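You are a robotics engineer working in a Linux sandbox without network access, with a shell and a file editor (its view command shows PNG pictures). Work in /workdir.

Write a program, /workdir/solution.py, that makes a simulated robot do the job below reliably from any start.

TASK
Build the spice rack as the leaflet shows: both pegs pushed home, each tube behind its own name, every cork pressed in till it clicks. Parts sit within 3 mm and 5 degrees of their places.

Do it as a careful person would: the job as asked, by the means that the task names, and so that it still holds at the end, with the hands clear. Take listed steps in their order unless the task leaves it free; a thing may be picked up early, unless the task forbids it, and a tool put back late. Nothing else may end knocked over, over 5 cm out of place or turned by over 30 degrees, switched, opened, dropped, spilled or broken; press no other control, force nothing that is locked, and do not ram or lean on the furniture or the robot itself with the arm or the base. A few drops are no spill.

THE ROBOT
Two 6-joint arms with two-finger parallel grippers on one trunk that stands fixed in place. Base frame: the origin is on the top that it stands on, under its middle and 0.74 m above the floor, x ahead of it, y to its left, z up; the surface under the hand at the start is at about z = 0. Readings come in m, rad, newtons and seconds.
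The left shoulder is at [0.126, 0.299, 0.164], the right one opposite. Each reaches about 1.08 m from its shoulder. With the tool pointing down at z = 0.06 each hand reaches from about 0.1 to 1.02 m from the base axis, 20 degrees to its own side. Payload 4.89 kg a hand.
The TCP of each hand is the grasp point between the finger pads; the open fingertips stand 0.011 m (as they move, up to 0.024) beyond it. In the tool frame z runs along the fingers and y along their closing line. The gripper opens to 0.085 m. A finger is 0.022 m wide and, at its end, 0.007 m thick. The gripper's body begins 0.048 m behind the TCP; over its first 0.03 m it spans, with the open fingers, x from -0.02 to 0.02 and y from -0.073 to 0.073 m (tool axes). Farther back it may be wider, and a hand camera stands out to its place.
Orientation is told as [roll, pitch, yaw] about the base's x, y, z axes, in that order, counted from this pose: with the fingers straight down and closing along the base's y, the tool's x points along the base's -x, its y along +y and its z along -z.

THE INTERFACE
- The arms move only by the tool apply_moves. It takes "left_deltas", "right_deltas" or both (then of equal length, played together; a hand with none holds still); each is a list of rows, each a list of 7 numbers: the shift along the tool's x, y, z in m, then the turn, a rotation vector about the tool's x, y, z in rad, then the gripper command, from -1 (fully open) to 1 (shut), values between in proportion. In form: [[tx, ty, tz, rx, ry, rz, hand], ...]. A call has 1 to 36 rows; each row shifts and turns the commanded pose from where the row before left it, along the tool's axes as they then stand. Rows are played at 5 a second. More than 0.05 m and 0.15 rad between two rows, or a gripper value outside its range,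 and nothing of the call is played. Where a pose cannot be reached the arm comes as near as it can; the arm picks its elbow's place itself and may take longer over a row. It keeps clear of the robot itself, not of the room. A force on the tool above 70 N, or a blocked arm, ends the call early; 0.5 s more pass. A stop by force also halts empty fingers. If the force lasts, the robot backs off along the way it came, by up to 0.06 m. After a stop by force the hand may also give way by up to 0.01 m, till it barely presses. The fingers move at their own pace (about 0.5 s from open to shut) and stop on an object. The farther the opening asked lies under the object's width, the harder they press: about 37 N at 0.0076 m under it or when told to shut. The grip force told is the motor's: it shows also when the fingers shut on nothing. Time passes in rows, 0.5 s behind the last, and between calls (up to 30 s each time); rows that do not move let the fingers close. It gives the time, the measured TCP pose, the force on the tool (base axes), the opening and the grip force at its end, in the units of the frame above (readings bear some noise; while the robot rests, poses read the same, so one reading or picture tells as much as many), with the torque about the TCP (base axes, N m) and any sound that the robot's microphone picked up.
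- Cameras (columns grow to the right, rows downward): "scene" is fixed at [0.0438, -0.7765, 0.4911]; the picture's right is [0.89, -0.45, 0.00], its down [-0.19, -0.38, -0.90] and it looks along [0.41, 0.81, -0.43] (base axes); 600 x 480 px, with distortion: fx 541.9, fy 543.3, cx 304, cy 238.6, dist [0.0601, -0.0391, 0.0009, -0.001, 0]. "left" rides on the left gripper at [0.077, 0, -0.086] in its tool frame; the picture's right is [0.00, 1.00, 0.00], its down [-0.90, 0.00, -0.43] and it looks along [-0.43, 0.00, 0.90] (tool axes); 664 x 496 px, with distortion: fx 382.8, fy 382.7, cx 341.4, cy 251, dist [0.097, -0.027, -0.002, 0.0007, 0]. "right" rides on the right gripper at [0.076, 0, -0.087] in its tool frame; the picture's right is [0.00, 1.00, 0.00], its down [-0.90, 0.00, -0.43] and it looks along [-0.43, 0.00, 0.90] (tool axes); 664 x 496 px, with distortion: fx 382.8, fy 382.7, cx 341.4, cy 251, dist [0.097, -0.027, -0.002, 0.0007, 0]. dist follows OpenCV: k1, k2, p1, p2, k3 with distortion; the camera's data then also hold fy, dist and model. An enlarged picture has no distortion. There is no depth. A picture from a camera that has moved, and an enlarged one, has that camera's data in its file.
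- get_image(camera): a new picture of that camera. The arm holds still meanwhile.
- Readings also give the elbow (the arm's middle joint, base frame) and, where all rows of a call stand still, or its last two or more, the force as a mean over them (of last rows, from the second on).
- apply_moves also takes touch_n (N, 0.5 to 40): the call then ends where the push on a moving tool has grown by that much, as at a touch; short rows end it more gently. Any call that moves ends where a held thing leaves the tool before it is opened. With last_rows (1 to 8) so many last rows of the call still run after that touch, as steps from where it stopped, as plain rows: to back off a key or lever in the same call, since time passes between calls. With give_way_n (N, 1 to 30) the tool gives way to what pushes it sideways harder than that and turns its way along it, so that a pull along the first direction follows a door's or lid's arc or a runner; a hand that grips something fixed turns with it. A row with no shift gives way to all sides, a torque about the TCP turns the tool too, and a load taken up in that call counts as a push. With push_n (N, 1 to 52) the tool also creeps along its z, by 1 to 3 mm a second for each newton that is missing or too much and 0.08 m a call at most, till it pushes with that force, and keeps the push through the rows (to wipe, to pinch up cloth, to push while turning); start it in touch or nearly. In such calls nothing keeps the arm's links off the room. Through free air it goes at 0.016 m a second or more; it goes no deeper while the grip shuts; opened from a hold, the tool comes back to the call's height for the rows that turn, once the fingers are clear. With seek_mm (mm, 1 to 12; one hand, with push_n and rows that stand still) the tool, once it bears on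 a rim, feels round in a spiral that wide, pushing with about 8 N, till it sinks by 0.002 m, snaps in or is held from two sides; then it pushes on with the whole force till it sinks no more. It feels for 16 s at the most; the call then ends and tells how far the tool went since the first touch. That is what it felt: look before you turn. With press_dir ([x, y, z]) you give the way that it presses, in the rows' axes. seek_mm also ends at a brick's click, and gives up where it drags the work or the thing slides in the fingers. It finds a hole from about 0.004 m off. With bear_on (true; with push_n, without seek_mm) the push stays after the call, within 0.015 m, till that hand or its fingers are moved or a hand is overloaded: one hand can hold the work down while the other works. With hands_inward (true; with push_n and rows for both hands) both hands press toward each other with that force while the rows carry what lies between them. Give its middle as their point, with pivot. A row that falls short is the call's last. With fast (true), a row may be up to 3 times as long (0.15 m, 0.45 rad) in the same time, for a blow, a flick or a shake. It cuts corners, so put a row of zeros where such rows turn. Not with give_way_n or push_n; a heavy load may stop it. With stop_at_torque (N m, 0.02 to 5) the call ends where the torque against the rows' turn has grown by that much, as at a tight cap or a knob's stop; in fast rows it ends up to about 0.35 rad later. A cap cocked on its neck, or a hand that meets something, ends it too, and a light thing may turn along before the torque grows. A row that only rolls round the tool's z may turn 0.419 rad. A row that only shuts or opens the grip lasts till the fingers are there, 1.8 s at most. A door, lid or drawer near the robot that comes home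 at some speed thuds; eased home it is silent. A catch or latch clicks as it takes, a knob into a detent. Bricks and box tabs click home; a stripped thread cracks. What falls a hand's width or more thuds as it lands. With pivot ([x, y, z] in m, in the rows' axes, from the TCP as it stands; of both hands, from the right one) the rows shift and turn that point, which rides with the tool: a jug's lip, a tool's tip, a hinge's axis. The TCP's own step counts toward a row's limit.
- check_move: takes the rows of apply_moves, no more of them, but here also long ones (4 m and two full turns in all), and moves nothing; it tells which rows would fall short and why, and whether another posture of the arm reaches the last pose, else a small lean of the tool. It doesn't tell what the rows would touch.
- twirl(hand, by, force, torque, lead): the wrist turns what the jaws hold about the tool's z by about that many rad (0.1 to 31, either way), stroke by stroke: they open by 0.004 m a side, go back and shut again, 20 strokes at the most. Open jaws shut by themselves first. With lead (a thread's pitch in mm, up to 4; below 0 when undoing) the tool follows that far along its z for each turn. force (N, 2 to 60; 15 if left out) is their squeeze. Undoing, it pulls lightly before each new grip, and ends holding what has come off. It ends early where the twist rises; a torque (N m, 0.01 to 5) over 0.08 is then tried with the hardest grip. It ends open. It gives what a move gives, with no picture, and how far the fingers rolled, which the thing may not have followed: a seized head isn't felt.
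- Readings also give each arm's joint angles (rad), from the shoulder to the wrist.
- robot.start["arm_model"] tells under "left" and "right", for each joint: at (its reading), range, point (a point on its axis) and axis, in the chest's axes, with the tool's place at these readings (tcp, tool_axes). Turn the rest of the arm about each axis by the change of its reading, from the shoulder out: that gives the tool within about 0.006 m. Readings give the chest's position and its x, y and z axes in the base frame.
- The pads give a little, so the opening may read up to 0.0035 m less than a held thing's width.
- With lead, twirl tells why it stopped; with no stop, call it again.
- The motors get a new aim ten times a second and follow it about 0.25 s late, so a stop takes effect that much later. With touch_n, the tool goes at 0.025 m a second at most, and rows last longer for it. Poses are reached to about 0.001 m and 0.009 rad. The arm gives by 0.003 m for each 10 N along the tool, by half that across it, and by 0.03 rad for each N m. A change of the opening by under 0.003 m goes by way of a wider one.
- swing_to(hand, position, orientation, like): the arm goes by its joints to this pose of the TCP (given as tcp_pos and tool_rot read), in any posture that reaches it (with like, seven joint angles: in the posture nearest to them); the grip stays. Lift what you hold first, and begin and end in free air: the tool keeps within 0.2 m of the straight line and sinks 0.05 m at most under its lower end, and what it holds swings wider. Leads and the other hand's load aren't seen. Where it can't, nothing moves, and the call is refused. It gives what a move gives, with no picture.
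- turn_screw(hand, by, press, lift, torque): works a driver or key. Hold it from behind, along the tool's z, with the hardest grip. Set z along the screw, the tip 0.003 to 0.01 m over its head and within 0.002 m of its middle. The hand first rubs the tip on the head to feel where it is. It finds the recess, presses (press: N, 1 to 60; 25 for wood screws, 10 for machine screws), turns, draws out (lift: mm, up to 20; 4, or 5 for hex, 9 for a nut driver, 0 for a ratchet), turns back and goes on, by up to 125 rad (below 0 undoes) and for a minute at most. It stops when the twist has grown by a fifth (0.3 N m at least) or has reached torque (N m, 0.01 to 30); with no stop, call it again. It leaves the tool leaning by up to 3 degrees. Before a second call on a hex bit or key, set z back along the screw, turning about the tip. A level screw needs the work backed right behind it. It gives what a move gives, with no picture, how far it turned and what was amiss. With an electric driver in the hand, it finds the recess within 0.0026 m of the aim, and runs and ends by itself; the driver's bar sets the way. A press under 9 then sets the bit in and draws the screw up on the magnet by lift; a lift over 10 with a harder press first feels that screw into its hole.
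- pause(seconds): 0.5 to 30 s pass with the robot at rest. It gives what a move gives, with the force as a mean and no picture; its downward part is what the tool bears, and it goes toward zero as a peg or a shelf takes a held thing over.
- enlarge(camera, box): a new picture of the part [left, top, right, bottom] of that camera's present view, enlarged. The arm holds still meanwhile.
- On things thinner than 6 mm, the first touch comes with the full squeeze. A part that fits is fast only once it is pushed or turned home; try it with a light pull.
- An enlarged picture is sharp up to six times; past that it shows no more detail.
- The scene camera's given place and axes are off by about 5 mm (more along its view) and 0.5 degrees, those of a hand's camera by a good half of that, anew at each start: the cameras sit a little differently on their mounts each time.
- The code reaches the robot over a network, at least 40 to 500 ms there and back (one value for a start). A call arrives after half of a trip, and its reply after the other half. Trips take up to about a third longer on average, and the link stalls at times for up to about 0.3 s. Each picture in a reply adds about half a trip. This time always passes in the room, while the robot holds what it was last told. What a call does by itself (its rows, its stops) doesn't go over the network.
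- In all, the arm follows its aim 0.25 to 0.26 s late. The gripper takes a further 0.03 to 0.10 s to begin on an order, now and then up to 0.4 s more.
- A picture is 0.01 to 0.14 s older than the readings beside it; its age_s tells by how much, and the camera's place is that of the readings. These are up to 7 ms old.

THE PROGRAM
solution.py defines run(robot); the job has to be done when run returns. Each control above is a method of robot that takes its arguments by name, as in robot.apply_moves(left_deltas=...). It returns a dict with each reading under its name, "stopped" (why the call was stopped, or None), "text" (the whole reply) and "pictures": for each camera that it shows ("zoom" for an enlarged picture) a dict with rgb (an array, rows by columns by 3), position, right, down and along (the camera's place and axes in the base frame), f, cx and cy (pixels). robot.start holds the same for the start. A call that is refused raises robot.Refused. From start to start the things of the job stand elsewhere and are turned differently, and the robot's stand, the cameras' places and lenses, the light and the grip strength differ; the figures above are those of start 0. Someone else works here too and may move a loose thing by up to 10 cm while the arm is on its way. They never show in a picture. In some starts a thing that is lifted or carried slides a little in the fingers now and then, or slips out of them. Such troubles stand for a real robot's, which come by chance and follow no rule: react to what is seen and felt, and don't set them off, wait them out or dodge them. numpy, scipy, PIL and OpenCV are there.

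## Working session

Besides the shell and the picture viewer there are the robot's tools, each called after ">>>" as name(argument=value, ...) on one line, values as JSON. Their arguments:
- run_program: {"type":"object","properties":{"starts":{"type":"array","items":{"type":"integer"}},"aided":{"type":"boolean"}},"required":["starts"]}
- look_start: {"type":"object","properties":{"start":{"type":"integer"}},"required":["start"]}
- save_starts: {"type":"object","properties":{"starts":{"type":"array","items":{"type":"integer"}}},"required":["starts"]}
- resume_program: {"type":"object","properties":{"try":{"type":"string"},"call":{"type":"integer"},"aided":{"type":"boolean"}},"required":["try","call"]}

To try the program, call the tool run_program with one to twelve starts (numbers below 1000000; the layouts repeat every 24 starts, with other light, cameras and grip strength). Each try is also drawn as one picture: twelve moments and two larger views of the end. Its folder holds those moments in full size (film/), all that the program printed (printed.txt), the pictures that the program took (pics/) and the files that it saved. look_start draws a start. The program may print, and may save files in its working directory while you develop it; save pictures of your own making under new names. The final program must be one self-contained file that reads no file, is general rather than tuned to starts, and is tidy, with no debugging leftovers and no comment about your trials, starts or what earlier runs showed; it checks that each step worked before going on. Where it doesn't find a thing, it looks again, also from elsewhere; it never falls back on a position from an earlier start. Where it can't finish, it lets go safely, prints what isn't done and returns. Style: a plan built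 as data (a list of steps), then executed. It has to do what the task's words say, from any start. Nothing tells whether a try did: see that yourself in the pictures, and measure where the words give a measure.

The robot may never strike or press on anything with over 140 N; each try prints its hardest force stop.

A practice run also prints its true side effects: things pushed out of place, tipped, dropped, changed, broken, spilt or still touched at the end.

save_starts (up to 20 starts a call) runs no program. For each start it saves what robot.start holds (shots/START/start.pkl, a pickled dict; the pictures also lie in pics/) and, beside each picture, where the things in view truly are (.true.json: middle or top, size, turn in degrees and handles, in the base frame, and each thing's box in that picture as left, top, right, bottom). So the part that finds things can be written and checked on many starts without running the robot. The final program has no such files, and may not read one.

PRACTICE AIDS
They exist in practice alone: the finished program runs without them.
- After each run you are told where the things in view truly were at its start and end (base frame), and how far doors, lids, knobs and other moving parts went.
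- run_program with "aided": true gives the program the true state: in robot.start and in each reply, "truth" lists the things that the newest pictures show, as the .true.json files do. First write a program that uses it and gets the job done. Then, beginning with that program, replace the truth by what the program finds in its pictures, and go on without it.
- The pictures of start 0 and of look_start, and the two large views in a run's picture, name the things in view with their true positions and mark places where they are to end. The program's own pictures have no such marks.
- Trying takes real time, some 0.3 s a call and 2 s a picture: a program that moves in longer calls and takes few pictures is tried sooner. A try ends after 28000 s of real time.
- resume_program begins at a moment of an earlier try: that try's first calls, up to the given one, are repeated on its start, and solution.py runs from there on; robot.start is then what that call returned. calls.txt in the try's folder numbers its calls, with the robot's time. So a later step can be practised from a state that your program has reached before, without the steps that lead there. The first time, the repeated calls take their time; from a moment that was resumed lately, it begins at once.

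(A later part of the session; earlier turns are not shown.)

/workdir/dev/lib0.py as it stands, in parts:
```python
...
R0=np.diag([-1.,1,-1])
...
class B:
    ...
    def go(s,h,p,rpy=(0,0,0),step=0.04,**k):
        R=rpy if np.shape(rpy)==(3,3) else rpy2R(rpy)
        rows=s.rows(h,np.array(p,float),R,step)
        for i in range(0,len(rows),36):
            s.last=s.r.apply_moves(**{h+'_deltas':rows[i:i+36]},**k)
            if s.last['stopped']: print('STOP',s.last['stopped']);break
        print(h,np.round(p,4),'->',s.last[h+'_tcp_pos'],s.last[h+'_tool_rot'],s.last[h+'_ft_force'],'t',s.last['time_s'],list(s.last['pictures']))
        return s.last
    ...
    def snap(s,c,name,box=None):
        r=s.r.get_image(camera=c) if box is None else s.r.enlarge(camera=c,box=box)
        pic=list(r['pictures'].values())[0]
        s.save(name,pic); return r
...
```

```bash
cd /workdir/runs/005_start17; cat printed.txt | head -30; python3 -c "
import cv2,numpy as np
i=[cv2.resize(cv2.imread(f'{k}.png'),(664,496)) for k in ['upA','upA_z','tubesT_z','tubesS_z']]
cv2.imwrite('/workdir/dev/a.png',np.vstack([np.hstack(i[:2]),np.hstack(i[2:])]))"
```

```text
left [0.35 0.5  0.35] -> [0.3489, 0.4993, 0.3494] [-0.002, -0.007, 0.0] [-1.0, 0.9, -0.3] t 2.1 []
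right [ 0.38 -0.25  0.33] -> [0.3797, -0.2511, 0.3299] [0.004, -0.004, 0.0] [-0.9, 0.6, 0.7] t 3.8 []
right [ 0.3797 -0.2511  0.3299] -> [0.3803, -0.2508, 0.3302] [0.0, 0.0, 0.0] [0.2, 0.5, 0.5] t 4.8 []
right [ 0.3344 -0.4756  0.3299] -> [0.3344, -0.4751, 0.33] [-0.009, -0.555, 0.49] [-0.6, 0.0, 0.3] t 6.7 []
right [ 0.3344 -0.4756  0.1524] -> [0.3324, -0.475, 0.1575] [0.007, -0.548, 0.487] [-0.7, -0.3, -0.2] t 8.4 []
right [ 0.3324 -0.475   0.22  ] -> [0.3317, -0.4747, 0.2213] [0.005, -0.545, 0.491] [-0.6, 0.3, 0.4] t 11.6 []
right [ 0.3754 -0.3414  0.22  ] -> [0.3353, -0.4663, 0.221] [0.009, -0.546, 0.391] [-0.1, -0.6, 0.6] t 12.5 []
right [ 0.3754 -0.3414  0.1524] -> [0.3352, -0.4664, 0.2209] [0.009, -0.546, 0.391] [-0.1, 0.9, 0.1] t 13.5 []
right [ 0.3352 -0.4664  0.2209] -> [0.3352, -0.4664, 0.2209] [0.009, -0.546, 0.391] [-0.5, 0.0, 0.1] t 16.4 []
right [ 0.4501 -0.4141  0.2209] -> [0.3352, -0.4664, 0.2209] [0.009, -0.546, 0.391] [0.1, 0.5, -0.6] t 17.4 []
right [ 0.4501 -0.4141  0.19  ] -> [0.3352, -0.4664, 0.2209] [0.009, -0.546, 0.391] [0.4, -0.1, 0.1] t 18.3 []
right [ 0.3352 -0.4664  0.2209] -> [0.3352, -0.4664, 0.2209] [0.009, -0.546, 0.391] [-0.3, 0.1, 0.6] t 21.2 []
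right [ 0.2215 -0.14    0.2209] -> [0.3342, -0.465, 0.2208] [0.007, -0.546, 0.391] [1.0, 0.5, 0.2] t 22.1 []
right [ 0.2215 -0.14    0.0909] -> [0.3342, -0.465, 0.2208] [0.009, -0.546, 0.391] [-0.1, -0.6, 0.7] t 23.2 []
right [ 0.3342 -0.465   0.2208] -> [0.3342, -0.465, 0.2208] [0.009, -0.546, 0.391] [0.1, 0.3, -0.3] t 26.0 []
right [ 0.5028 -0.12    0.2208] -> [0.3342, -0.465, 0.2208] [0.009, -0.546, 0.391] [-0.7, -0.1, 0.0] t 27.0 []
right [ 0.5028 -0.12    0.097 ] -> [0.3342, -0.465, 0.2208] [0.009, -0.546, 0.391] [-0.2, 0.1, -0.2] t 27.9 []
right [ 0.3342 -0.465   0.2208] -> [0.3342, -0.465, 0.2208] [0.009, -0.546, 0.391] [0.2, -0.1, 0.7] t 30.9 []
right [ 0.4292 -0.1378  0.2208] -> [0.3342, -0.465, 0.2208] [0.009, -0.546, 0.391] [-0.8, 0.1, 0.7] t 31.8 []
right [ 0.4292 -0.1378  0.0909] -> [0.3342, -0.465, 0.2208] [0.009, -0.546, 0.391] [-0.5, 0.6, -0.1] t 32.8 []
right [ 0.3342 -0.465   0.2208] -> [0.3342, -0.465, 0.2208] [0.009, -0.546, 0.391] [-0.4, 0.8, 0.2] t 36.0 []
right [ 0.4418 -0.13    0.2208] -> [0.3342, -0.465, 0.2208] [0.009, -0.546, 0.391] [0.3, -0.5, 0.0] t 36.9 []
right [ 0.4418 -0.13    0.103 ] -> [0.3342, -0.465, 0.2208] [0.009, -0.546, 0.391] [0.3, 0.4, -0.3] t 37.8 []
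right [ 0.3342 -0.465   0.2208] -> [0.3342, -0.465, 0.2208] [0.009, -0.546, 0.391] [-0.7, -0.2, 0.4] t 41.1 []
right [0.4308 0.009  0.2208] -> [0.3342, -0.465, 0.2208] [0.009, -0.546, 0.391] [-0.9, -0.1, 0.0] t 42.0 []
right [0.4308 0.009  0.203 ] -> [0.3342, -0.465, 0.2208] [0.009, -0.546, 0.391] [0.5, -0.6, -0.1] t 43.0 []
right [ 0.3342 -0.465   0.2208] -> [0.3342, -0.465, 0.2208] [0.009, -0.546, 0.391] [0.5, 0.5, 0.1] t 45.5 []
right [0.2458 0.086  0.2208] -> [0.3342, -0.465, 0.2208] [0.009, -0.546, 0.391] [-0.4, -0.7, -0.3] t 46.5 []
right [0.2458 0.086  0.213 ] -> [0.3342, -0.465, 0.2208] [0.009, -0.546, 0.391] [0.1, -0.1, -0.3] t 47.5 []
right [ 0.3342 -0.465   0.2208] -> [0.3342, -0.465, 0.2208] [0.009, -0.546, 0.391] [-0.1, -0.3, 0.3] t 50.0 []
```

View /workdir/dev/a.png

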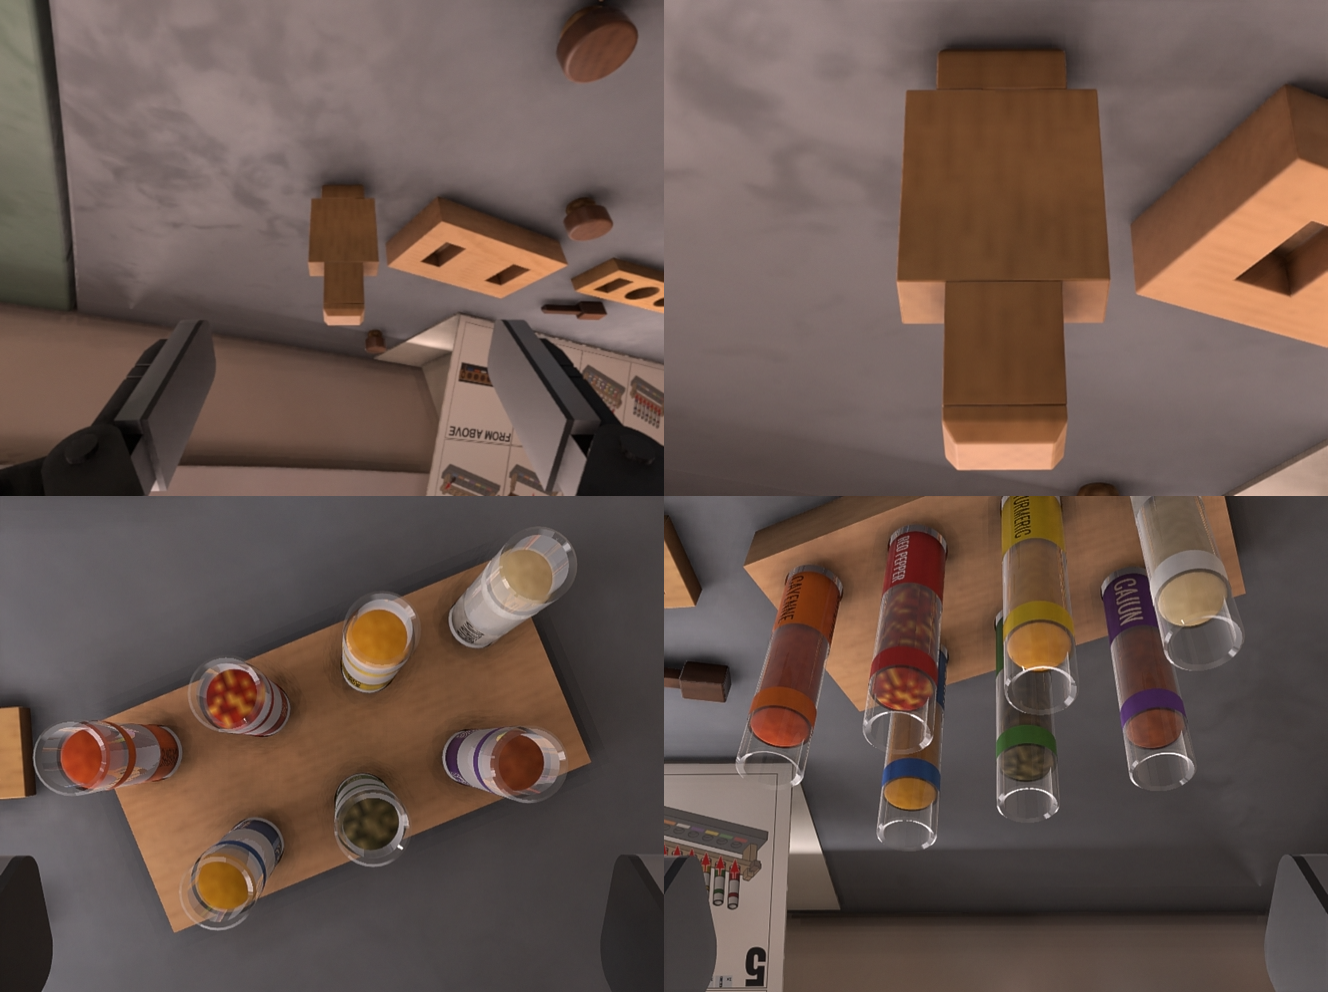

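View /workdir/runs/005_start17/film.png

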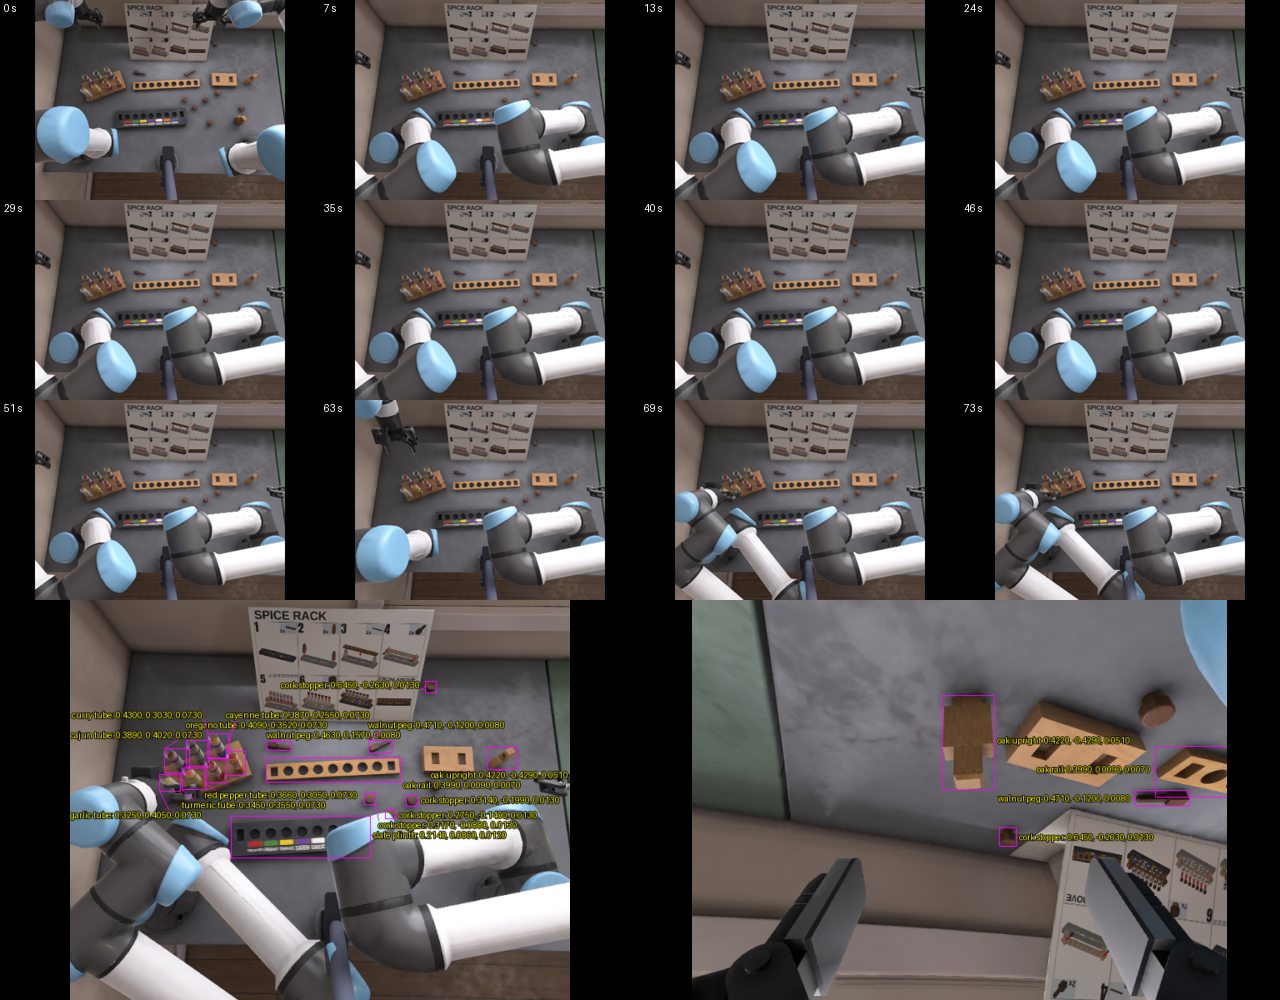

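```bash
cd /workdir; head -16 runs/005_start17/calls.txt; cat dev/lib0.py > solution.py; cat >> solution.py <<'E'
def run(robot):
    b=B(robot)
    print(robot.start['text'])
    print(robot.start.keys())
    rows=b.rows('right',np.array([0.38,-0.25,0.33]),R0)
    r=robot.check_move(right_deltas=rows); print(r)
    r=b.go('right',[0.38,-0.25,0.33]); print(r['text'])
    r=b.go('right',[0.45,-0.45,0.25]); print(r['text'])
    try:
        r=robot.swing_to(hand='right',position=[0.5,-0.4,0.3],orientation=[0,0,0]); print(r['text'])
    except robot.Refused as e: print('refused',e)
    b.snap('scene','sc')
E
```

```text
1 2.1 s apply_moves
2 3.8 s apply_moves
3 4.8 s apply_moves
4 6.7 s apply_moves
5 8.4 s apply_moves
6 9.7 s pause
7 9.9 s get_image
8 10.3 s enlarge
9 11.6 s apply_moves
10 12.5 s apply_moves
11 13.5 s apply_moves
12 14.7 s pause
13 15.0 s get_image
14 15.3 s enlarge
15 16.4 s apply_moves
16 17.4 s apply_moves
```

>>> resume_program(try="runs/005_start17", call=11)

```text
start 17: the program ran to its end; ended at 18 s after 5 calls; force stops 0; side effects: none; picture: runs/006_start17/film.png
truly, at the start (base frame, m): slate plinth middle [0.214, 0.086, 0.012], turned -86.0 degrees; oak upright middle [0.208, -0.357, 0.051], turned 122.0 degrees; walnut peg middle [0.463, 0.157, 0.008], turned 170.0 degrees; oak upright middle [0.422, -0.429, 0.051], turned -152.0 degrees; walnut peg middle [0.471, -0.12, 0.008], turned -157.0 degrees; oak rail middle [0.399, 0.009, 0.007], turned -86.0 degrees; red pepper tube middle [0.366, 0.305, 0.073], turned -68.0 degrees; oregano tube middle [0.409, 0.352, 0.073], turned -68.0 degrees; turmeric tube middle [0.345, 0.355, 0.073], turned -68.0 degrees; cajun tube middle [0.389, 0.402, 0.073],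 turned -68.0 degrees; garlic tube middle [0.325, 0.405, 0.073], turned -68.0 degrees; cayenne tube middle [0.387, 0.255, 0.073], turned -68.0 degrees; curry tube middle [0.43, 0.303, 0.073], turned -68.0 degrees; cork stopper middle [0.275, -0.14, 0.013], turned 137.0 degrees; cork stopper middle [0.196, -0.216, 0.013], turned -51.0 degrees; cork stopper middle [0.317, -0.088, 0.013], turned -103.0 degrees
truly, at the end (base frame, m): slate plinth middle [0.214, 0.086, 0.012], turned -86.0 degrees; oak upright middle [0.233, -0.398, 0.009], turned 122.0 degrees; walnut peg middle [0.463, 0.157, 0.008], turned 170.0 degrees; oak upright middle [0.422, -0.429, 0.051], turned -152.0 degrees; walnut peg middle [0.471, -0.12, 0.008], turned -157.0 degrees; oak rail middle [0.399, 0.009, 0.007], turned -86.0 degrees; red pepper tube middle [0.366, 0.305, 0.073], turned -68.0 degrees; oregano tube middle [0.409, 0.352, 0.073], turned -68.0 degrees; turmeric tube middle [0.345, 0.355, 0.073], turned -68.0 degrees; cajun tube middle [0.389, 0.402, 0.073], turned -68.0 degrees; garlic tube middle [0.325, 0.405, 0.073], turned -68.0 degrees; cayenne tube middle [0.387, 0.255, 0.073], turned -68.0 degrees; curry tube middle [0.43, 0.303, 0.073], turned -68.0 degrees; cork stopper middle [0.275, -0.14, 0.013], turned 137.0 degrees; cork stopper middle [0.196, -0.216, 0.013], turned -51.0 degrees; cork stopper middle [0.317, -0.088, 0.013], turned -103.0 degrees
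t_tcp_pos: [0.3492, 0.4996, 0.3501]
left_tool_rot: [0.0, -0.002, 0.0]
left_ft_force: [0.1, 0.2, -0.8]
left_moment: [-0.01, 0.02, -0.01]
left_finger_gap: 0.0852
left_finger_force: 0.0
left_joint angles: [-0.733, -0.541, 0.0, 1.948, 1.408, 1.569, -0.733]
left_elbow: [-0.0995, 0.2693, 0.5304]
right_tcp_pos: [0.3352, -0.4666, 0.2208]
right_tool_rot: [0.009, -0.547, 0.391]
right_ft_force: [0.3, -0.1, -0.3]
right_moment: [0.01, -0.02, -0.02]
right_finger_gap: 0.0852
right_finger_force: 0.0
right_joint angles: [-1.344, -1.005, 0.0, 2.457, 1.342, 1.033, -1.768]
right_elbow: [-0.0131, -0.0673, 0.3937]
right hand out of reach, approached as far as the arm can: row 1 (row 1: the arm would meet the robot's body; short by 0.035 m and 0.087 rad)
right joints allow a turn about the tool's z of: [4.712, -1.222]
chest position: [-0.0, -0.0, 0.1638]
chest axes: [[1.0, 0.0, 0.0], [0.0, 1.0, 0.0], [0.0, 0.0, 1.0]]
right [ 0.45 -0.45  0.25] -> [0.4502, -0.45, 0.2508] [-0.005, 0.007, 0.0] [-0.5, -0.1, 0.6] t 16.5 []
time_s: 16.5
left_tcp_pos: [0.3491, 0.4998, 0.35]
left_tool_rot: [0.0, -0.002, 0.0]
left_ft_force: [-0.4, 1.2, -0.8]
left_moment: [0.02, 0.01, -0.02]
left_finger_gap: 0.0852
left_finger_force: 0.1
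left_joint angles: [-0.733, -0.541, 0.0, 1.95, 1.408, 1.569, -0.733]
left_elbow: [-0.0995, 0.2693, 0.5304]
right_tcp_pos: [0.4502, -0.45, 0.2508]
right_tool_rot: [-0.005, 0.007, 0.0]
right_ft_force: [-0.5, -0.1, 0.6]
right_moment: [0.01, 0.0, 0.0]
right_finger_gap: 0.0852
right_finger_force: 0.2
right_joint angles: [-0.422, -0.272, 0.0, 2.049, 1.772, 1.578, -0.421]
right_elbow: [-0.0417, -0.3678, 0.5734]
right joints allow a turn about the tool's z of: [3.491, -2.618]
chest position: [-0.0, -0.0, 0.1638]
chest axes: [[1.0, 0.0001, 0.0], [-0.0001, 1.0, 0.0], [0.0, 0.0, 1.0]]
time_s: 17.7
left_tcp_pos: [0.3491, 0.4997, 0.35]
left_tool_rot: [0.0, -0.002, 0.0]
left_ft_force: [0.0, -0.1, -0.4]
left_moment: [0.02, 0.0, 0.01]
left_finger_gap: 0.0852
left_finger_force: 0.1
left_joint angles: [-0.733, -0.541, 0.0, 1.95, 1.408, 1.569, -0.733]
left_elbow: [-0.0995, 0.2693, 0.5304]
right_tcp_pos: [0.5, -0.3997, 0.2997]
right_tool_rot: [-0.005, 0.005, 0.002]
right_ft_force: [0.3, 0.2, -1.0]
right_moment: [-0.03, 0.04, 0.03]
right_finger_gap: 0.0852
right_finger_force: 0.0
right_joint angles: [-0.258, -0.162, 0.0, 1.84, 1.672, 1.578, -0.26]
right_elbow: [-0.0033, -0.3954, 0.5829]
chest position: [-0.0, -0.0, 0.1638]
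chest axes: [[1.0, 0.0001, 0.0], [-0.0001, 1.0, 0.0], [0.0, 0.0, 1.0]]
```

```bash
cd /workdir; cat runs/006_start17/printed.txt | head -40 | cut -c1-400; cat > dev/kin.py <<'E'
import numpy as np
def fk(side,q):
    s=1 if side=='right' else -1
    q1,q2,_,q4,q5,q6,q7=q
    u=np.array([np.cos(q1),np.sin(q1),0]);v=np.array([-np.sin(q1),np.cos(q1),0]);z=np.array([0,0,1.])
    b=np.array([0.06,-0.42,0.164])
    sh=b+.138*v; eu=sh+.425*(np.sin(q2)*u+np.cos(q2)*z); e=eu-.131*v
    w1=e+.392*(np.sin(q2+q4)*u+np.cos(q2+q4)*z); w2=w1+.127*v
    a=q2+q4-q5; w=np.cos(a)*u-np.sin(a)*z; n=-np.sin(a)*u-np.cos(a)*z
    w3=w2+.1*w; d=q6-np.pi/2
    zt=n*np.cos(d)-v*np.sin(d); x0=-w; y0=np.cross(zt,x0)
    xt=x0*np.cos(q7)+y0*np.sin(q7); yt=np.cross(zt,xt)
    M=np.diag([1,s,1.])
    return np.array([b,sh,eu,e,w1,w2,w3,w3+.242*zt])@M, M@np.c_[xt,yt,zt]@M
def project(pic,P):
    d=np.atleast_2d(P)-pic['position']
    x=d@pic['right'];y=d@pic['down'];z=d@pic['along']
    x=x/z;y=y/z
    if 'dist' in pic:
        k1,k2,p1,p2,k3=pic['dist'];r2=x*x+y*y
        f=1+k1*r2+k2*r2*r2+k3*r2**3
        x,y=x*f+2*p1*x*y+p2*(r2+2*x*x),y*f+p1*(r2+2*y*y)+2*p2*x*y
    return np.c_[pic['f']*x+pic['cx'],pic.get('fy',pic['f'])*y+pic['cy']]
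E
python3 - <<'E'
import sys; sys.path.insert(0,'/workdir/dev')
from kin import *
import pickle,cv2
ims=[]
for i in range(24):
    s=pickle.load(open(f'/workdir/shots/{i}/start.pkl','rb'))
    for h in ('left','right'):
        P,R=fk(h,s['arm_model'][h]['at'])
        if i<6: print(i,h,np.round((P[-1]-s[h+'_tcp_pos'])*1000,1),np.round(R-np.diag([-1,1,-1]),4).max(), s['arm_model'][h]['point'][0])
    pic=s['pictures']['scene']; 
    print(i,[ (round(s['pictures'][c]['f']),s['pictures'][c]['rgb'].shape[:2],s['pictures'][c].get('model'),np.round(s['pictures'][c].get('dist',0),3).tolist()) for c in ('scene','left','right')])
    if i in (7,1,12,20,13,17):
        im=pic['rgb'][:,:,::-1].copy()
        for x,c in ((0,(0,0,255)),(-0.05,(0,255,0)),(-0.1,(255,0,0))):
            for z in np.arange(0,1.2,.1):
                if (np.array([x,0,z])-pic['position'])@pic['along']>0.1:
                    p=project(pic,[x,0,z])[0]
                    if abs(p).max()<2000: cv2.circle(im,tuple(int(a) for a in p),2,c,-1)
        for h in ('left','right'):
            P,R=fk(h,s[h+'_joint angles'])
            for a in P:
                if (a-pic['position'])@pic['along']>0.1:
                    p=project(pic,a)[0]
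                    if abs(p).max()<2000: cv2.circle(im,tuple(int(a) for a in p),3,(0,255,255),-1)
        ims.append(im)
cv2.imwrite('/workdir/dev/a.png',np.vstack([np.hstack(ims[:3]),np.hstack(ims[3:])]))
E
```

```text
time_s: 13.5
left_tcp_pos: [0.3492, 0.4996, 0.3501]
left_tool_rot: [0.0, -0.002, 0.0]
left_ft_force: [-0.2, -0.4, 0.8]
left_moment: [-0.04, 0.04, -0.01]
left_finger_gap: 0.0852
left_finger_force: 0.1
left_joint angles: [-0.733, -0.541, 0.0, 1.948, 1.408, 1.569, -0.733]
left_elbow: [-0.0995, 0.2693, 0.5304]
right_tcp_pos: [0.3352, -0.4666, 0.2208]
right_tool_rot: [0.009, -0.547, 0.391]
right_ft_force: [1.4, 0.5, 0.5]
right_moment: [0.0, -0.01, 0.0]
right_finger_gap: 0.0852
right_finger_force: 0.1
right_joint angles: [-1.344, -1.005, 0.0, 2.457, 1.342, 1.033, -1.768]
right_elbow: [-0.0131, -0.0673, 0.3937]
right hand out of reach, approached as far as the arm can: row 1 (row 1: the arm would meet the robot's body; short by 0.014 m and 0.14 rad)
right joints allow a turn about the tool's z of: [4.712, -1.222]
chest position: [-0.0, -0.0, 0.1638]
chest axes: [[1.0, 0.0, 0.0], [0.0, 1.0, 0.0], [0.0, 0.0, 1.0]]
dict_keys(['stopped', 'text', 'time_s', 'left_tcp_pos', 'left_tool_rot', 'left_ft_force', 'left_moment', 'left_finger_gap', 'left_finger_force', 'left_joint angles', 'left_elbow', 'right_tcp_pos', 'right_tool_rot', 'right_ft_force', 'right_moment', 'right_finger_gap', 'right_finger_force', 'right_joint angles', 'right_elbow', 'right hand out of reach, approached as far as the arm can', "right join
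{'stopped': None, 'text': "right hand would fall short: row 1, 2, 3, 4, 5, 6, 7 (row 1: the arm would meet the robot's body; short by 0.035 m and 0.087 rad; another posture of the arm reaches the last pose)", 'right hand would fall short': "row 1, 2, 3, 4, 5, 6, 7 (row 1: the arm would meet the robot's body; short by 0.035 m and 0.087 rad; another posture of the arm reaches the last pose)", 'pictu
right [ 0.38 -0.25  0.33] -> [0.3352, -0.4666, 0.2208] [0.009, -0.547, 0.391] [0.3, -0.1, -0.3] t 14.7 []
time_s: 14.7
left_tcp_pos: [0.3492, 0.4996, 0.3501]
left_tool_rot: [0.0, -0.002, 0.0]
left_ft_force: [0.1, 0.2, -0.8]
left_moment: [-0.01, 0.02, -0.01]
left_finger_gap: 0.0852
left_finger_force: 0.0
left_joint angles: [-0.733, -0.541, 0.0, 1.948, 1.408, 1.569, -0.733]
left_elbow: [-0.0995, 0.2693, 0.5304]
right_tcp_pos: [0.3352, -0.4666, 0.2208]
right_tool_rot: [0.009, -0.547, 0.391]
right_ft_force: [0.3, -0.1, -0.3]
right_moment: [0.01, -0.02, -0.02]
right_finger_gap: 0.0852
right_finger_force: 0.0
right_joint angles: [-1.344, -1.005, 0.0, 2.457, 1.342, 1.033, -1.768]
0 left [ 0.2 -0.  -0.2] -0.0 [0.06, 0.42, 0.0]
0 right [-0.  -0.1 -0. ] 0.0009 [0.06, -0.42, 0.0]
0 [(542, (480, 600), 'radial', [0.06, -0.039, 0.001, -0.001, 0.0]), (383, (496, 664), 'radial', [0.097, -0.027, -0.002, 0.001, 0.0]), (383, (496, 664), 'radial', [0.097, -0.027, -0.002, 0.001, 0.0])]
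1 left [0.2 0.1 0.2] 0.0004 [0.06, 0.42, 0.0]
1 right [ 0.1 -0.1  0.1] 0.0003 [0.06, -0.42, 0.0]
1 [(545, (480, 600), 'radial', [0.06, -0.039, 0.001, -0.001, 0.0]), (383, (496, 664), 'radial', [0.097, -0.027, -0.002, 0.001, 0.0]), (383, (496, 664), 'radial', [0.097, -0.027, -0.002, 0.001, 0.0])]
2 left [-0.  -0.1  0.2] 0.0003 [0.06, 0.42, 0.0]
2 right [-0.1  0.   0.1] 0.0002 [0.06, -0.42, 0.0]
2 [(502, (480, 600), 'radial', [0.06, -0.039, 0.001, -0.001, 0.0]), (383, (496, 664), 'radial', [0.097, -0.027, -0.002, 0.001, 0.0]), (383, (496, 664), 'radial', [0.097, -0.027, -0.002, 0.001, 0.0])]
3 left [ 0.1 -0.1  0.1] 0.0001 [0.06, 0.42, 0.0]
3 right [ 0.1 -0.  -0. ] 0.0003 [0.06, -0.42, 0.0]
3 [(509, (480, 600), 'radial', [0.06, -0.039, 0.001, -0.001, 0.0]), (383, (496, 664), 'radial', [0.097, -0.027, -0.002, 0.001, 0.0]), (383, (496, 664), 'radial', [0.097, -0.027, -0.002, 0.001, 0.0])]
4 left [ 0.1  0.  -0. ] 0.0002 [0.06, 0.42, 0.0]
4 right [-0.2  0.1 -0.1] 0.0 [0.06, -0.42, 0.0]
4 [(485, (480, 600), 'radial', [0.06, -0.039, 0.001, -0.001, 0.0]), (383, (496, 664), 'radial', [0.097, -0.027, -0.002, 0.001, 0.0]), (383, (496, 664), 'radial', [0.097, -0.027, -0.002, 0.001, 0.0])]
5 left [ 0.1 -0.2 -0.1] 0.0002 [0.06, 0.42, 0.0]
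5 right [-0.   0.1  0.2] 0.0001 [0.06, -0.42, 0.0]
5 [(577, (480, 600), 'radial', [0.06, -0.039, 0.001, -0.001, 0.0]), (383, (496, 664), 'radial', [0.097, -0.027, -0.002, 0.001, 0.0]), (383, (496, 664), 'radial', [0.097, -0.027, -0.002, 0.001, 0.0])]
6 [(541, (480, 600), 'radial', [0.06, -0.039, 0.001, -0.001, 0.0]), (383, (496, 664), 'radial', [0.097, -0.027, -0.002, 0.001, 0.0]), (383, (496, 664), 'radial', [0.097, -0.027, -0.002, 0.001, 0.0])]
7 [(633, (480, 600), 'radial', [0.06, -0.039, 0.001, -0.001, 0.0]), (383, (496, 664), 'radial', [0.097, -0.027, -0.002, 0.001, 0.0]), (383, (496, 664), 'radial', [0.097, -0.027, -0.002, 0.001, 0.0])]
8 [(432, (480, 600), 'radial', [0.06, -0.039, 0.001, -0.001, 0.0]), (383, (496, 664), 'radial', [0.097, -0.027, -0.002, 0.001, 0.0]), (383, (496, 664), 'radial', [0.097, -0.027, -0.002, 0.001, 0.0])]
9 [(608, (480, 600), 'radial', [0.06, -0.039, 0.001, -0.001, 0.0]), (383, (496, 664), 'radial', [0.097, -0.027, -0.002, 0.001, 0.0]), (383, (496, 664), 'radial', [0.097, -0.027, -0.002, 0.001, 0.0])]
10 [(622, (480, 600), 'radial', [0.06, -0.039, 0.001, -0.001, 0.0]), (383, (496, 664), 'radial', [0.097, -0.027, -0.002, 0.001, 0.0]), (383, (496, 664), 'radial', [0.097, -0.027, -0.002, 0.001, 0.0])]
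11 [(526, (480, 600), 'radial', [0.06, -0.039, 0.001, -0.001, 0.0]), (383, (496, 664), 'radial', [0.097, -0.027, -0.002, 0.001, 0.0]), (383, (496, 664), 'radial', [0.097, -0.027, -0.002, 0.001, 0.0])]
12 [(506, (480, 600), 'radial', [0.06, -0.039, 0.001, -0.001, 0.0]), (383, (496, 664), 'radial', [0.097, -0.027, -0.002, 0.001, 0.0]), (383, (496, 664), 'radial', [0.097, -0.027, -0.002, 0.001, 0.0])]
13 [(408, (480, 600), 'radial', [0.06, -0.039, 0.001, -0.001, 0.0]), (383, (496, 664), 'radial', [0.097, -0.027, -0.002, 0.001, 0.0]), (383, (496, 664), 'radial', [0.097, -0.027, -0.002, 0.001, 0.0])]
14 [(534, (480, 600), 'radial', [0.06, -0.039, 0.001, -0.001, 0.0]), (383, (496, 664), 'radial', [0.097, -0.027, -0.002, 0.001, 0.0]), (383, (496, 664), 'radial', [0.097, -0.027, -0.002, 0.001, 0.0])]
15 [(580, (480, 600), 'radial', [0.06, -0.039, 0.001, -0.001, 0.0]), (383, (496, 664), 'radial', [0.097, -0.027, -0.002, 0.001, 0.0]), (383, (496, 664), 'radial', [0.097, -0.027, -0.002, 0.001, 0.0])]
16 [(567, (480, 600), 'radial', [0.06, -0.039, 0.001, -0.001, 0.0]), (383, (496, 664), 'radial', [0.097, -0.027, -0.002, 0.001, 0.0]), (383, (496, 664), 'radial', [0.097, -0.027, -0.002, 0.001, 0.0])]
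17 [(488, (480, 600), 'radial', [0.06, -0.039, 0.001, -0.001, 0.0]), (383, (496, 664), 'radial', [0.097, -0.027, -0.002, 0.001, 0.0]), (383, (496, 664), 'radial', [0.097, -0.027, -0.002, 0.001, 0.0])]
18 [(480, (480, 600), 'radial', [0.06, -0.039, 0.001, -0.001, 0.0]), (383, (496, 664), 'radial', [0.097, -0.027, -0.002, 0.001, 0.0]), (383, (496, 664), 'radial', [0.097, -0.027, -0.002, 0.001, 0.0])]
19 [(496, (480, 600), 'radial', [0.06, -0.039, 0.001, -0.001, 0.0]), (383, (496, 664), 'radial', [0.097, -0.027, -0.002, 0.001, 0.0]), (383, (496, 664), 'radial', [0.097, -0.027, -0.002, 0.001, 0.0])]
20 [(537, (480, 600), 'radial', [0.06, -0.039, 0.001, -0.001, 0.0]), (383, (496, 664), 'radial', [0.097, -0.027, -0.002, 0.001, 0.0]), (383, (496, 664), 'radial', [0.097, -0.027, -0.002, 0.001, 0.0])]
21 [(512, (480, 600), 'radial', [0.06, -0.039, 0.001, -0.001, 0.0]), (383, (496, 664), 'radial', [0.097, -0.027, -0.002, 0.001, 0.0]), (383, (496, 664), 'radial', [0.097, -0.027, -0.002, 0.001, 0.0])]
22 [(471, (480, 600), 'radial', [0.06, -0.039, 0.001, -0.001, 0.0]), (383, (496, 664), 'radial', [0.097, -0.027, -0.002, 0.001, 0.0]), (383, (496, 664), 'radial', [0.097, -0.027, -0.002, 0.001, 0.0])]
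23 [(272, (480, 600), 'radial', [0.06, -0.039, 0.001, -0.001, 0.0]), (383, (496, 664), 'radial', [0.097, -0.027, -0.002, 0.001, 0.0]), (383, (496, 664), 'radial', [0.097, -0.027, -0.002, 0.001, 0.0])]
```

View /workdir/dev/a.png

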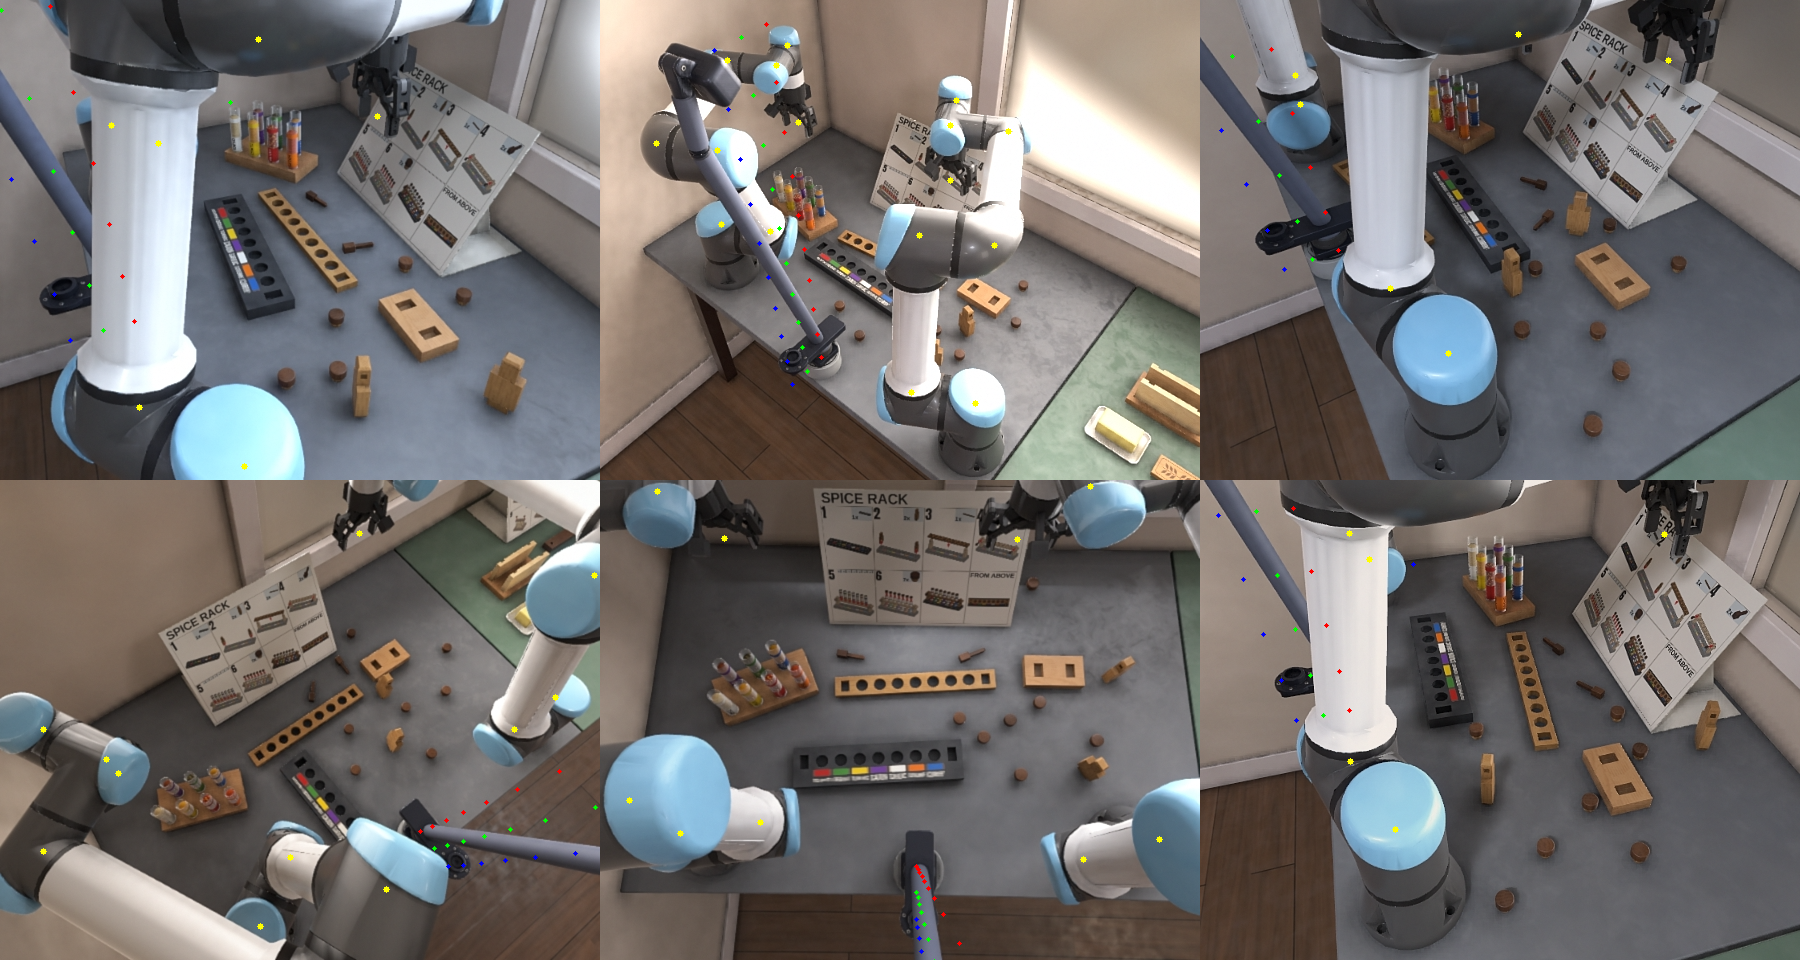

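```bash
cd /workdir; cat > dev/lib1.py <<'E'
import numpy as np, cv2, math, pickle, json, time
from scipy.spatial.transform import Rotation as Rot
R0=np.diag([-1.,1,-1])
def rpy2R(r): return Rot.from_euler('xyz',r).as_matrix()@R0
def R2rpy(R): return Rot.from_matrix(R@R0.T).as_euler('xyz')
def Rz(a): return Rot.from_euler('z',a).as_matrix()
def Ry(a): return Rot.from_euler('y',a).as_matrix()
def fk(side,q):
    s=1 if side=='right' else -1
    q1,q2,q4,q5,q6,q7=q
    u=np.array([np.cos(q1),np.sin(q1),0]);v=np.array([-np.sin(q1),np.cos(q1),0]);z=np.array([0,0,1.])
    b=np.array([0.06,-0.42,0.164])
    sh=b+.138*v; eu=sh+.425*(np.sin(q2)*u+np.cos(q2)*z); e=eu-.131*v
    w1=e+.392*(np.sin(q2+q4)*u+np.cos(q2+q4)*z); w2=w1+.127*v
    a=q2+q4-q5; w=np.cos(a)*u-np.sin(a)*z; n=-np.sin(a)*u-np.cos(a)*z
    w3=w2+.1*w; d=q6-np.pi/2
    zt=n*np.cos(d)-v*np.sin(d); x0=-w; y0=np.cross(zt,x0)
    xt=x0*np.cos(q7)+y0*np.sin(q7); yt=np.cross(zt,xt)
    M=np.diag([1,s,1.])
    return np.array([b,sh,eu,e,w1,w2,w3,w3+.242*zt])@M, M@np.c_[xt,yt,zt]@M
def ik(side,p,R):
    M=np.diag([1,1 if side=='right' else -1,1.])
    p=M@p;R=M@R@M; zt=R[:,2]
    d=p-.242*zt-[0.06,-0.42,0.164]
    q1=np.arctan2(d[1],d[0])-np.arcsin(.134/np.hypot(d[0],d[1]))
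    u=np.array([np.cos(q1),np.sin(q1),0]);v=np.array([-np.sin(q1),np.cos(q1),0]);z=np.array([0,0,1.])
    dl=np.arcsin(-zt@v); a=np.arctan2(-zt@u,-zt[2]); w=np.cos(a)*u-np.sin(a)*z
    d=d-.1*w; r=d@u;h=d[2]
    q4=np.arccos((r*r+h*h-.425**2-.392**2)/(2*.425*.392))
    q2=np.arctan2(r,h)-np.arctan2(.392*np.sin(q4),.425+.392*np.cos(q4))
    return np.array([q1,q2,q4,q2+q4-a,np.pi/2+dl,np.arctan2(R[:,0]@np.cross(zt,-w),R[:,0]@-w)])
CAMP=np.array([0.0765,0,-0.0865]); CAMA=np.array([-0.4305,0,0.9026])
class B:
    def __init__(s,robot):
        s.r=robot; s.last=robot.start; s.g={h:1-2*min(1,robot.start[h+'_finger_gap']/0.085) for h in('left','right')}
        for h in s.g:
            if robot.start[h+'_finger_force']>5: s.g[h]=1
        s.cmd={h:s.pose(h) for h in ('left','right')}; s.v=True
    def pose(s,h): return np.array(s.last[h+'_tcp_pos']), rpy2R(s.last[h+'_tool_rot'])
    def play(s,h,poses,still=0,**k):
        p0,Ra=s.cmd[h]; rows=[]
        for p,R in poses:
            rows.append([float(v) for v in list(Ra.T@(p-p0))+list(Rot.from_matrix(Ra.T@R).as_rotvec())+[s.g[h]]]); p0,Ra=p,R
        rows+=[[0,0,0,0,0,0,s.g[h]]]*still
        s.cmd[h]=(p0,Ra)
        for i in range(0,len(rows),36):
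            s.last=s.r.apply_moves(**{h+'_deltas':rows[i:i+36]},**k)
            ex=s.extra()
            if s.last['stopped'] or any('out of reach' in e for e in ex) or 'push_n' in k or 'give_way_n' in k: s.cmd[h]=s.pose(h);break
        pm,Rm=s.pose(h)
        if s.v: print(h,np.round(p0,4),'err',np.round((pm-p0)*1000,1),np.round(Rot.from_matrix(Rm@Ra.T).as_rotvec()*1000),'F',s.last[h+'_ft_force'],'M',s.last[h+'_moment'],'gap',s.last[h+'_finger_gap'],s.last[h+'_finger_force'],'t',s.last['time_s'],s.last['stopped'],ex)
        return s.last
    def extra(s):
        return [l for l in s.last['text'].split('\n') if not l.startswith(('time_s','left_','right_','chest','left joints','right joints'))]
    def line(s,h,p,R=None,step=0.04,rs=0.14,**k):
        p0,Ra=s.cmd[h]; p=np.array(p,float); R=Ra if R is None else R
        rv=Rot.from_matrix(Ra.T@R).as_rotvec()
        n=max(1,int(np.ceil(max(np.linalg.norm(p-p0)/step,np.linalg.norm(rv)/rs))))
        return s.play(h,[(p0+(p-p0)*i/n,Ra@Rot.from_rotvec(rv*i/n).as_matrix()) for i in range(1,n+1)],**k)
    def rel(s,h,d,**k): return s.line(h,s.cmd[h][0]+np.array(d),**k)
    def joint(s,h,p,R,**k):
        qa=ik(h,*s.cmd[h]); qb=ik(h,np.array(p,float),R); n=1
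        while True:
            ps=[fk(h,qa+(qb-qa)*i/n) for i in range(n+1)]
            if all(np.linalg.norm(a[0][-1]-b[0][-1])<.045 and Rot.from_matrix(a[1].T@b[1]).magnitude()<.14 for a,b in zip(ps,ps[1:])): break
            n+=1
        return s.play(h,[(a[0][-1],a[1]) for a in ps[1:]],**k)
    def via(s,h,p,R,z=0.22,**k):
        p0,Ra=s.cmd[h]; zz=max(p0[2],p[2],z)
        if zz>p0[2]+1e-3: s.line(h,[p0[0],p0[1],zz])
        s.joint(h,[p[0],p[1],zz],R)
        return s.line(h,p,R,**k)
    def grip(s,h,gap,**k):
        s.g[h]=1-2*gap/0.085
        return s.play(h,[],still=1,**k)
    def snap(s,c,name,box=None):
        r=s.r.get_image(camera=c) if box is None else s.r.enlarge(camera=c,box=box)
        pic=list(r['pictures'].values())[0]
        cv2.imwrite(name+'.png',pic['rgb'][:,:,::-1]); pickle.dump(dict(pic,last={k:v for k,v in s.last.items() if k!='pictures'}),open(name+'.pkl','wb')); return r
def lookpose(target,dist,yaw,pitch=None):
    if pitch is None: pitch=0.445
    R=Rz(yaw)@Ry(pitch)@R0
    return np.array(target)-R@CAMA*dist-R@CAMP,R
def look(b,h,target,dist,yaw,pitch=None,zoom=None,name='x'):
    p,R=lookpose(target,dist,yaw,pitch)
    b.via(h,p,R,still=3)
    b.snap(h,name)
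    if zoom:
        w,hh=332/zoom,248/zoom
        b.snap(h,name+'_z',[341-w,251-hh,341+w,251+hh])
E
cat > dev/views.py <<'E'
d=np.radians
VIEWS=[('right',[.318,-.203,.05],0.3,d(105),-0.6,3,'upA'),
('right',[.318,-.203,.05],0.3,d(105+90-360),-0.6,3,'upB'),
('right',[.318,-.203,.101],0.2,d(105-180),None,5,'upT'),
('right',[.531,-.232,.013],0.25,d(-100),-0.7,6,'cork'),
('right',[.531,-.232,.025],0.2,0,None,6,'corkT'),
('right',[.459,-.06,.008],0.2,0,None,4,'pegT'),
('right',[.459,-.06,.008],0.25,d(73),-0.6,4,'pegS'),
('right',[.378,-.055,.014],0.2,0,None,4,'railE'),
('right',[.378,-.055,.014],0.25,d(90),-0.3,4,'railS'),
('right',[.335,.09,.02],0.3,0,None,None,'both'),
('right',[.293,-.03,.024],0.2,0,None,3,'plinthE'),
('right',[.293,-.03,.024],0.25,d(80),-0.1,3,'plinthS'),
('right',[.293,.1,.024],0.22,0,None,3,'plinthM'),
('right',[.41,-.23,.02],0.25,0,None,2,'block'),]
E
python3 - <<'E'
exec(open('/workdir/dev/lib1.py').read()); exec(open('/workdir/dev/views.py').read())
for h,t,dist,y,pi,z,n in VIEWS:
    p,R=lookpose(t,dist,y,pi); q=ik(h,p,R); P,R2=fk(h,q); print(n,p.round(3),q.round(2),P[3].round(2),P[6].round(2),np.abs(R-R2).max()<1e-6)
E
```

```text
upA [ 0.356 -0.345  0.172] [-0.58 -0.35  2.3   1.48  1.19 -2.51] [-0.06 -0.34  0.56] [ 0.39 -0.48  0.37] True
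upB [ 0.46  -0.165  0.172] [ 0.28  0.34  1.59  1.33  1.56 -3.13] [ 0.19 -0.37  0.56] [ 0.59 -0.13  0.37] True
upT [ 0.326 -0.234  0.19 ] [-0.17 -0.49  2.35  1.66  1.17  1.1 ] [-0.14 -0.38  0.54] [ 0.35 -0.33  0.41] True
cork [ 0.551 -0.12   0.099] [0.52 0.6  1.45 1.56 2.09 2.4 ] [ 0.26 -0.29  0.51] [0.58 0.03 0.28] True
corkT [ 0.563 -0.232  0.114] [0.09 0.44 1.59 1.59 1.53 0.08] [ 0.24 -0.4   0.55] [ 0.67 -0.23  0.33] True
pegT [ 0.491 -0.06   0.097] [0.38 0.47 1.59 1.65 1.41 0.35] [ 0.24 -0.34  0.54] [ 0.59 -0.06  0.32] True
pegS [ 0.429 -0.16   0.105] [-0.01 -0.05  2.5   2.64  1.   -1.23] [ 0.04 -0.41  0.59] [ 0.39 -0.29  0.31] True
railE [ 0.41  -0.055  0.103] [0.45 0.34 1.78 1.71 1.38 0.41] [ 0.18 -0.35  0.57] [ 0.51 -0.05  0.32] True
railS [ 0.378 -0.126  0.138] [ 0.26 -0.13  2.31  2.26  1.28 -1.3 ] [ 0.   -0.43  0.59] [ 0.38 -0.2   0.37] True
both [0.367 0.09  0.209] [0.69 0.4  1.41 1.46 1.29 0.64] [ 0.18 -0.31  0.56] [0.47 0.09 0.43] True
plinthE [ 0.325 -0.03   0.113] [0.56 0.23 1.91 1.75 1.34 0.52] [ 0.14 -0.36  0.58] [ 0.43 -0.03  0.33] True
plinthS [ 0.285 -0.074  0.159] [ 0.62 -0.18  2.25  2.15  1.5  -0.77] [-0.01 -0.46  0.58] [ 0.28 -0.1   0.4 ] True
plinthM [0.325 0.1   0.133] [0.74 0.42 1.59 1.67 1.28 0.69] [ 0.18 -0.3   0.55] [0.43 0.1  0.35] True
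block [ 0.442 -0.23   0.159] [0.11 0.14 1.87 1.56 1.52 0.1 ] [ 0.12 -0.41  0.58] [ 0.55 -0.23  0.38] True
```

```bash
cd /workdir; sed -i "s/0.3,d(105+90-360),-0.6/0.3,d(15),-0.4/" dev/views.py; cat dev/lib1.py dev/views.py > solution.py; cat >> solution.py <<'E'
def run(robot):
    b=B(robot)
    b.line('right',[0.45,-0.1,0.32])
    for h,t,dist,y,pi,z,n in VIEWS: look(b,h,t,dist,y,pi,z,n)
E
```

```text
(no output)
```

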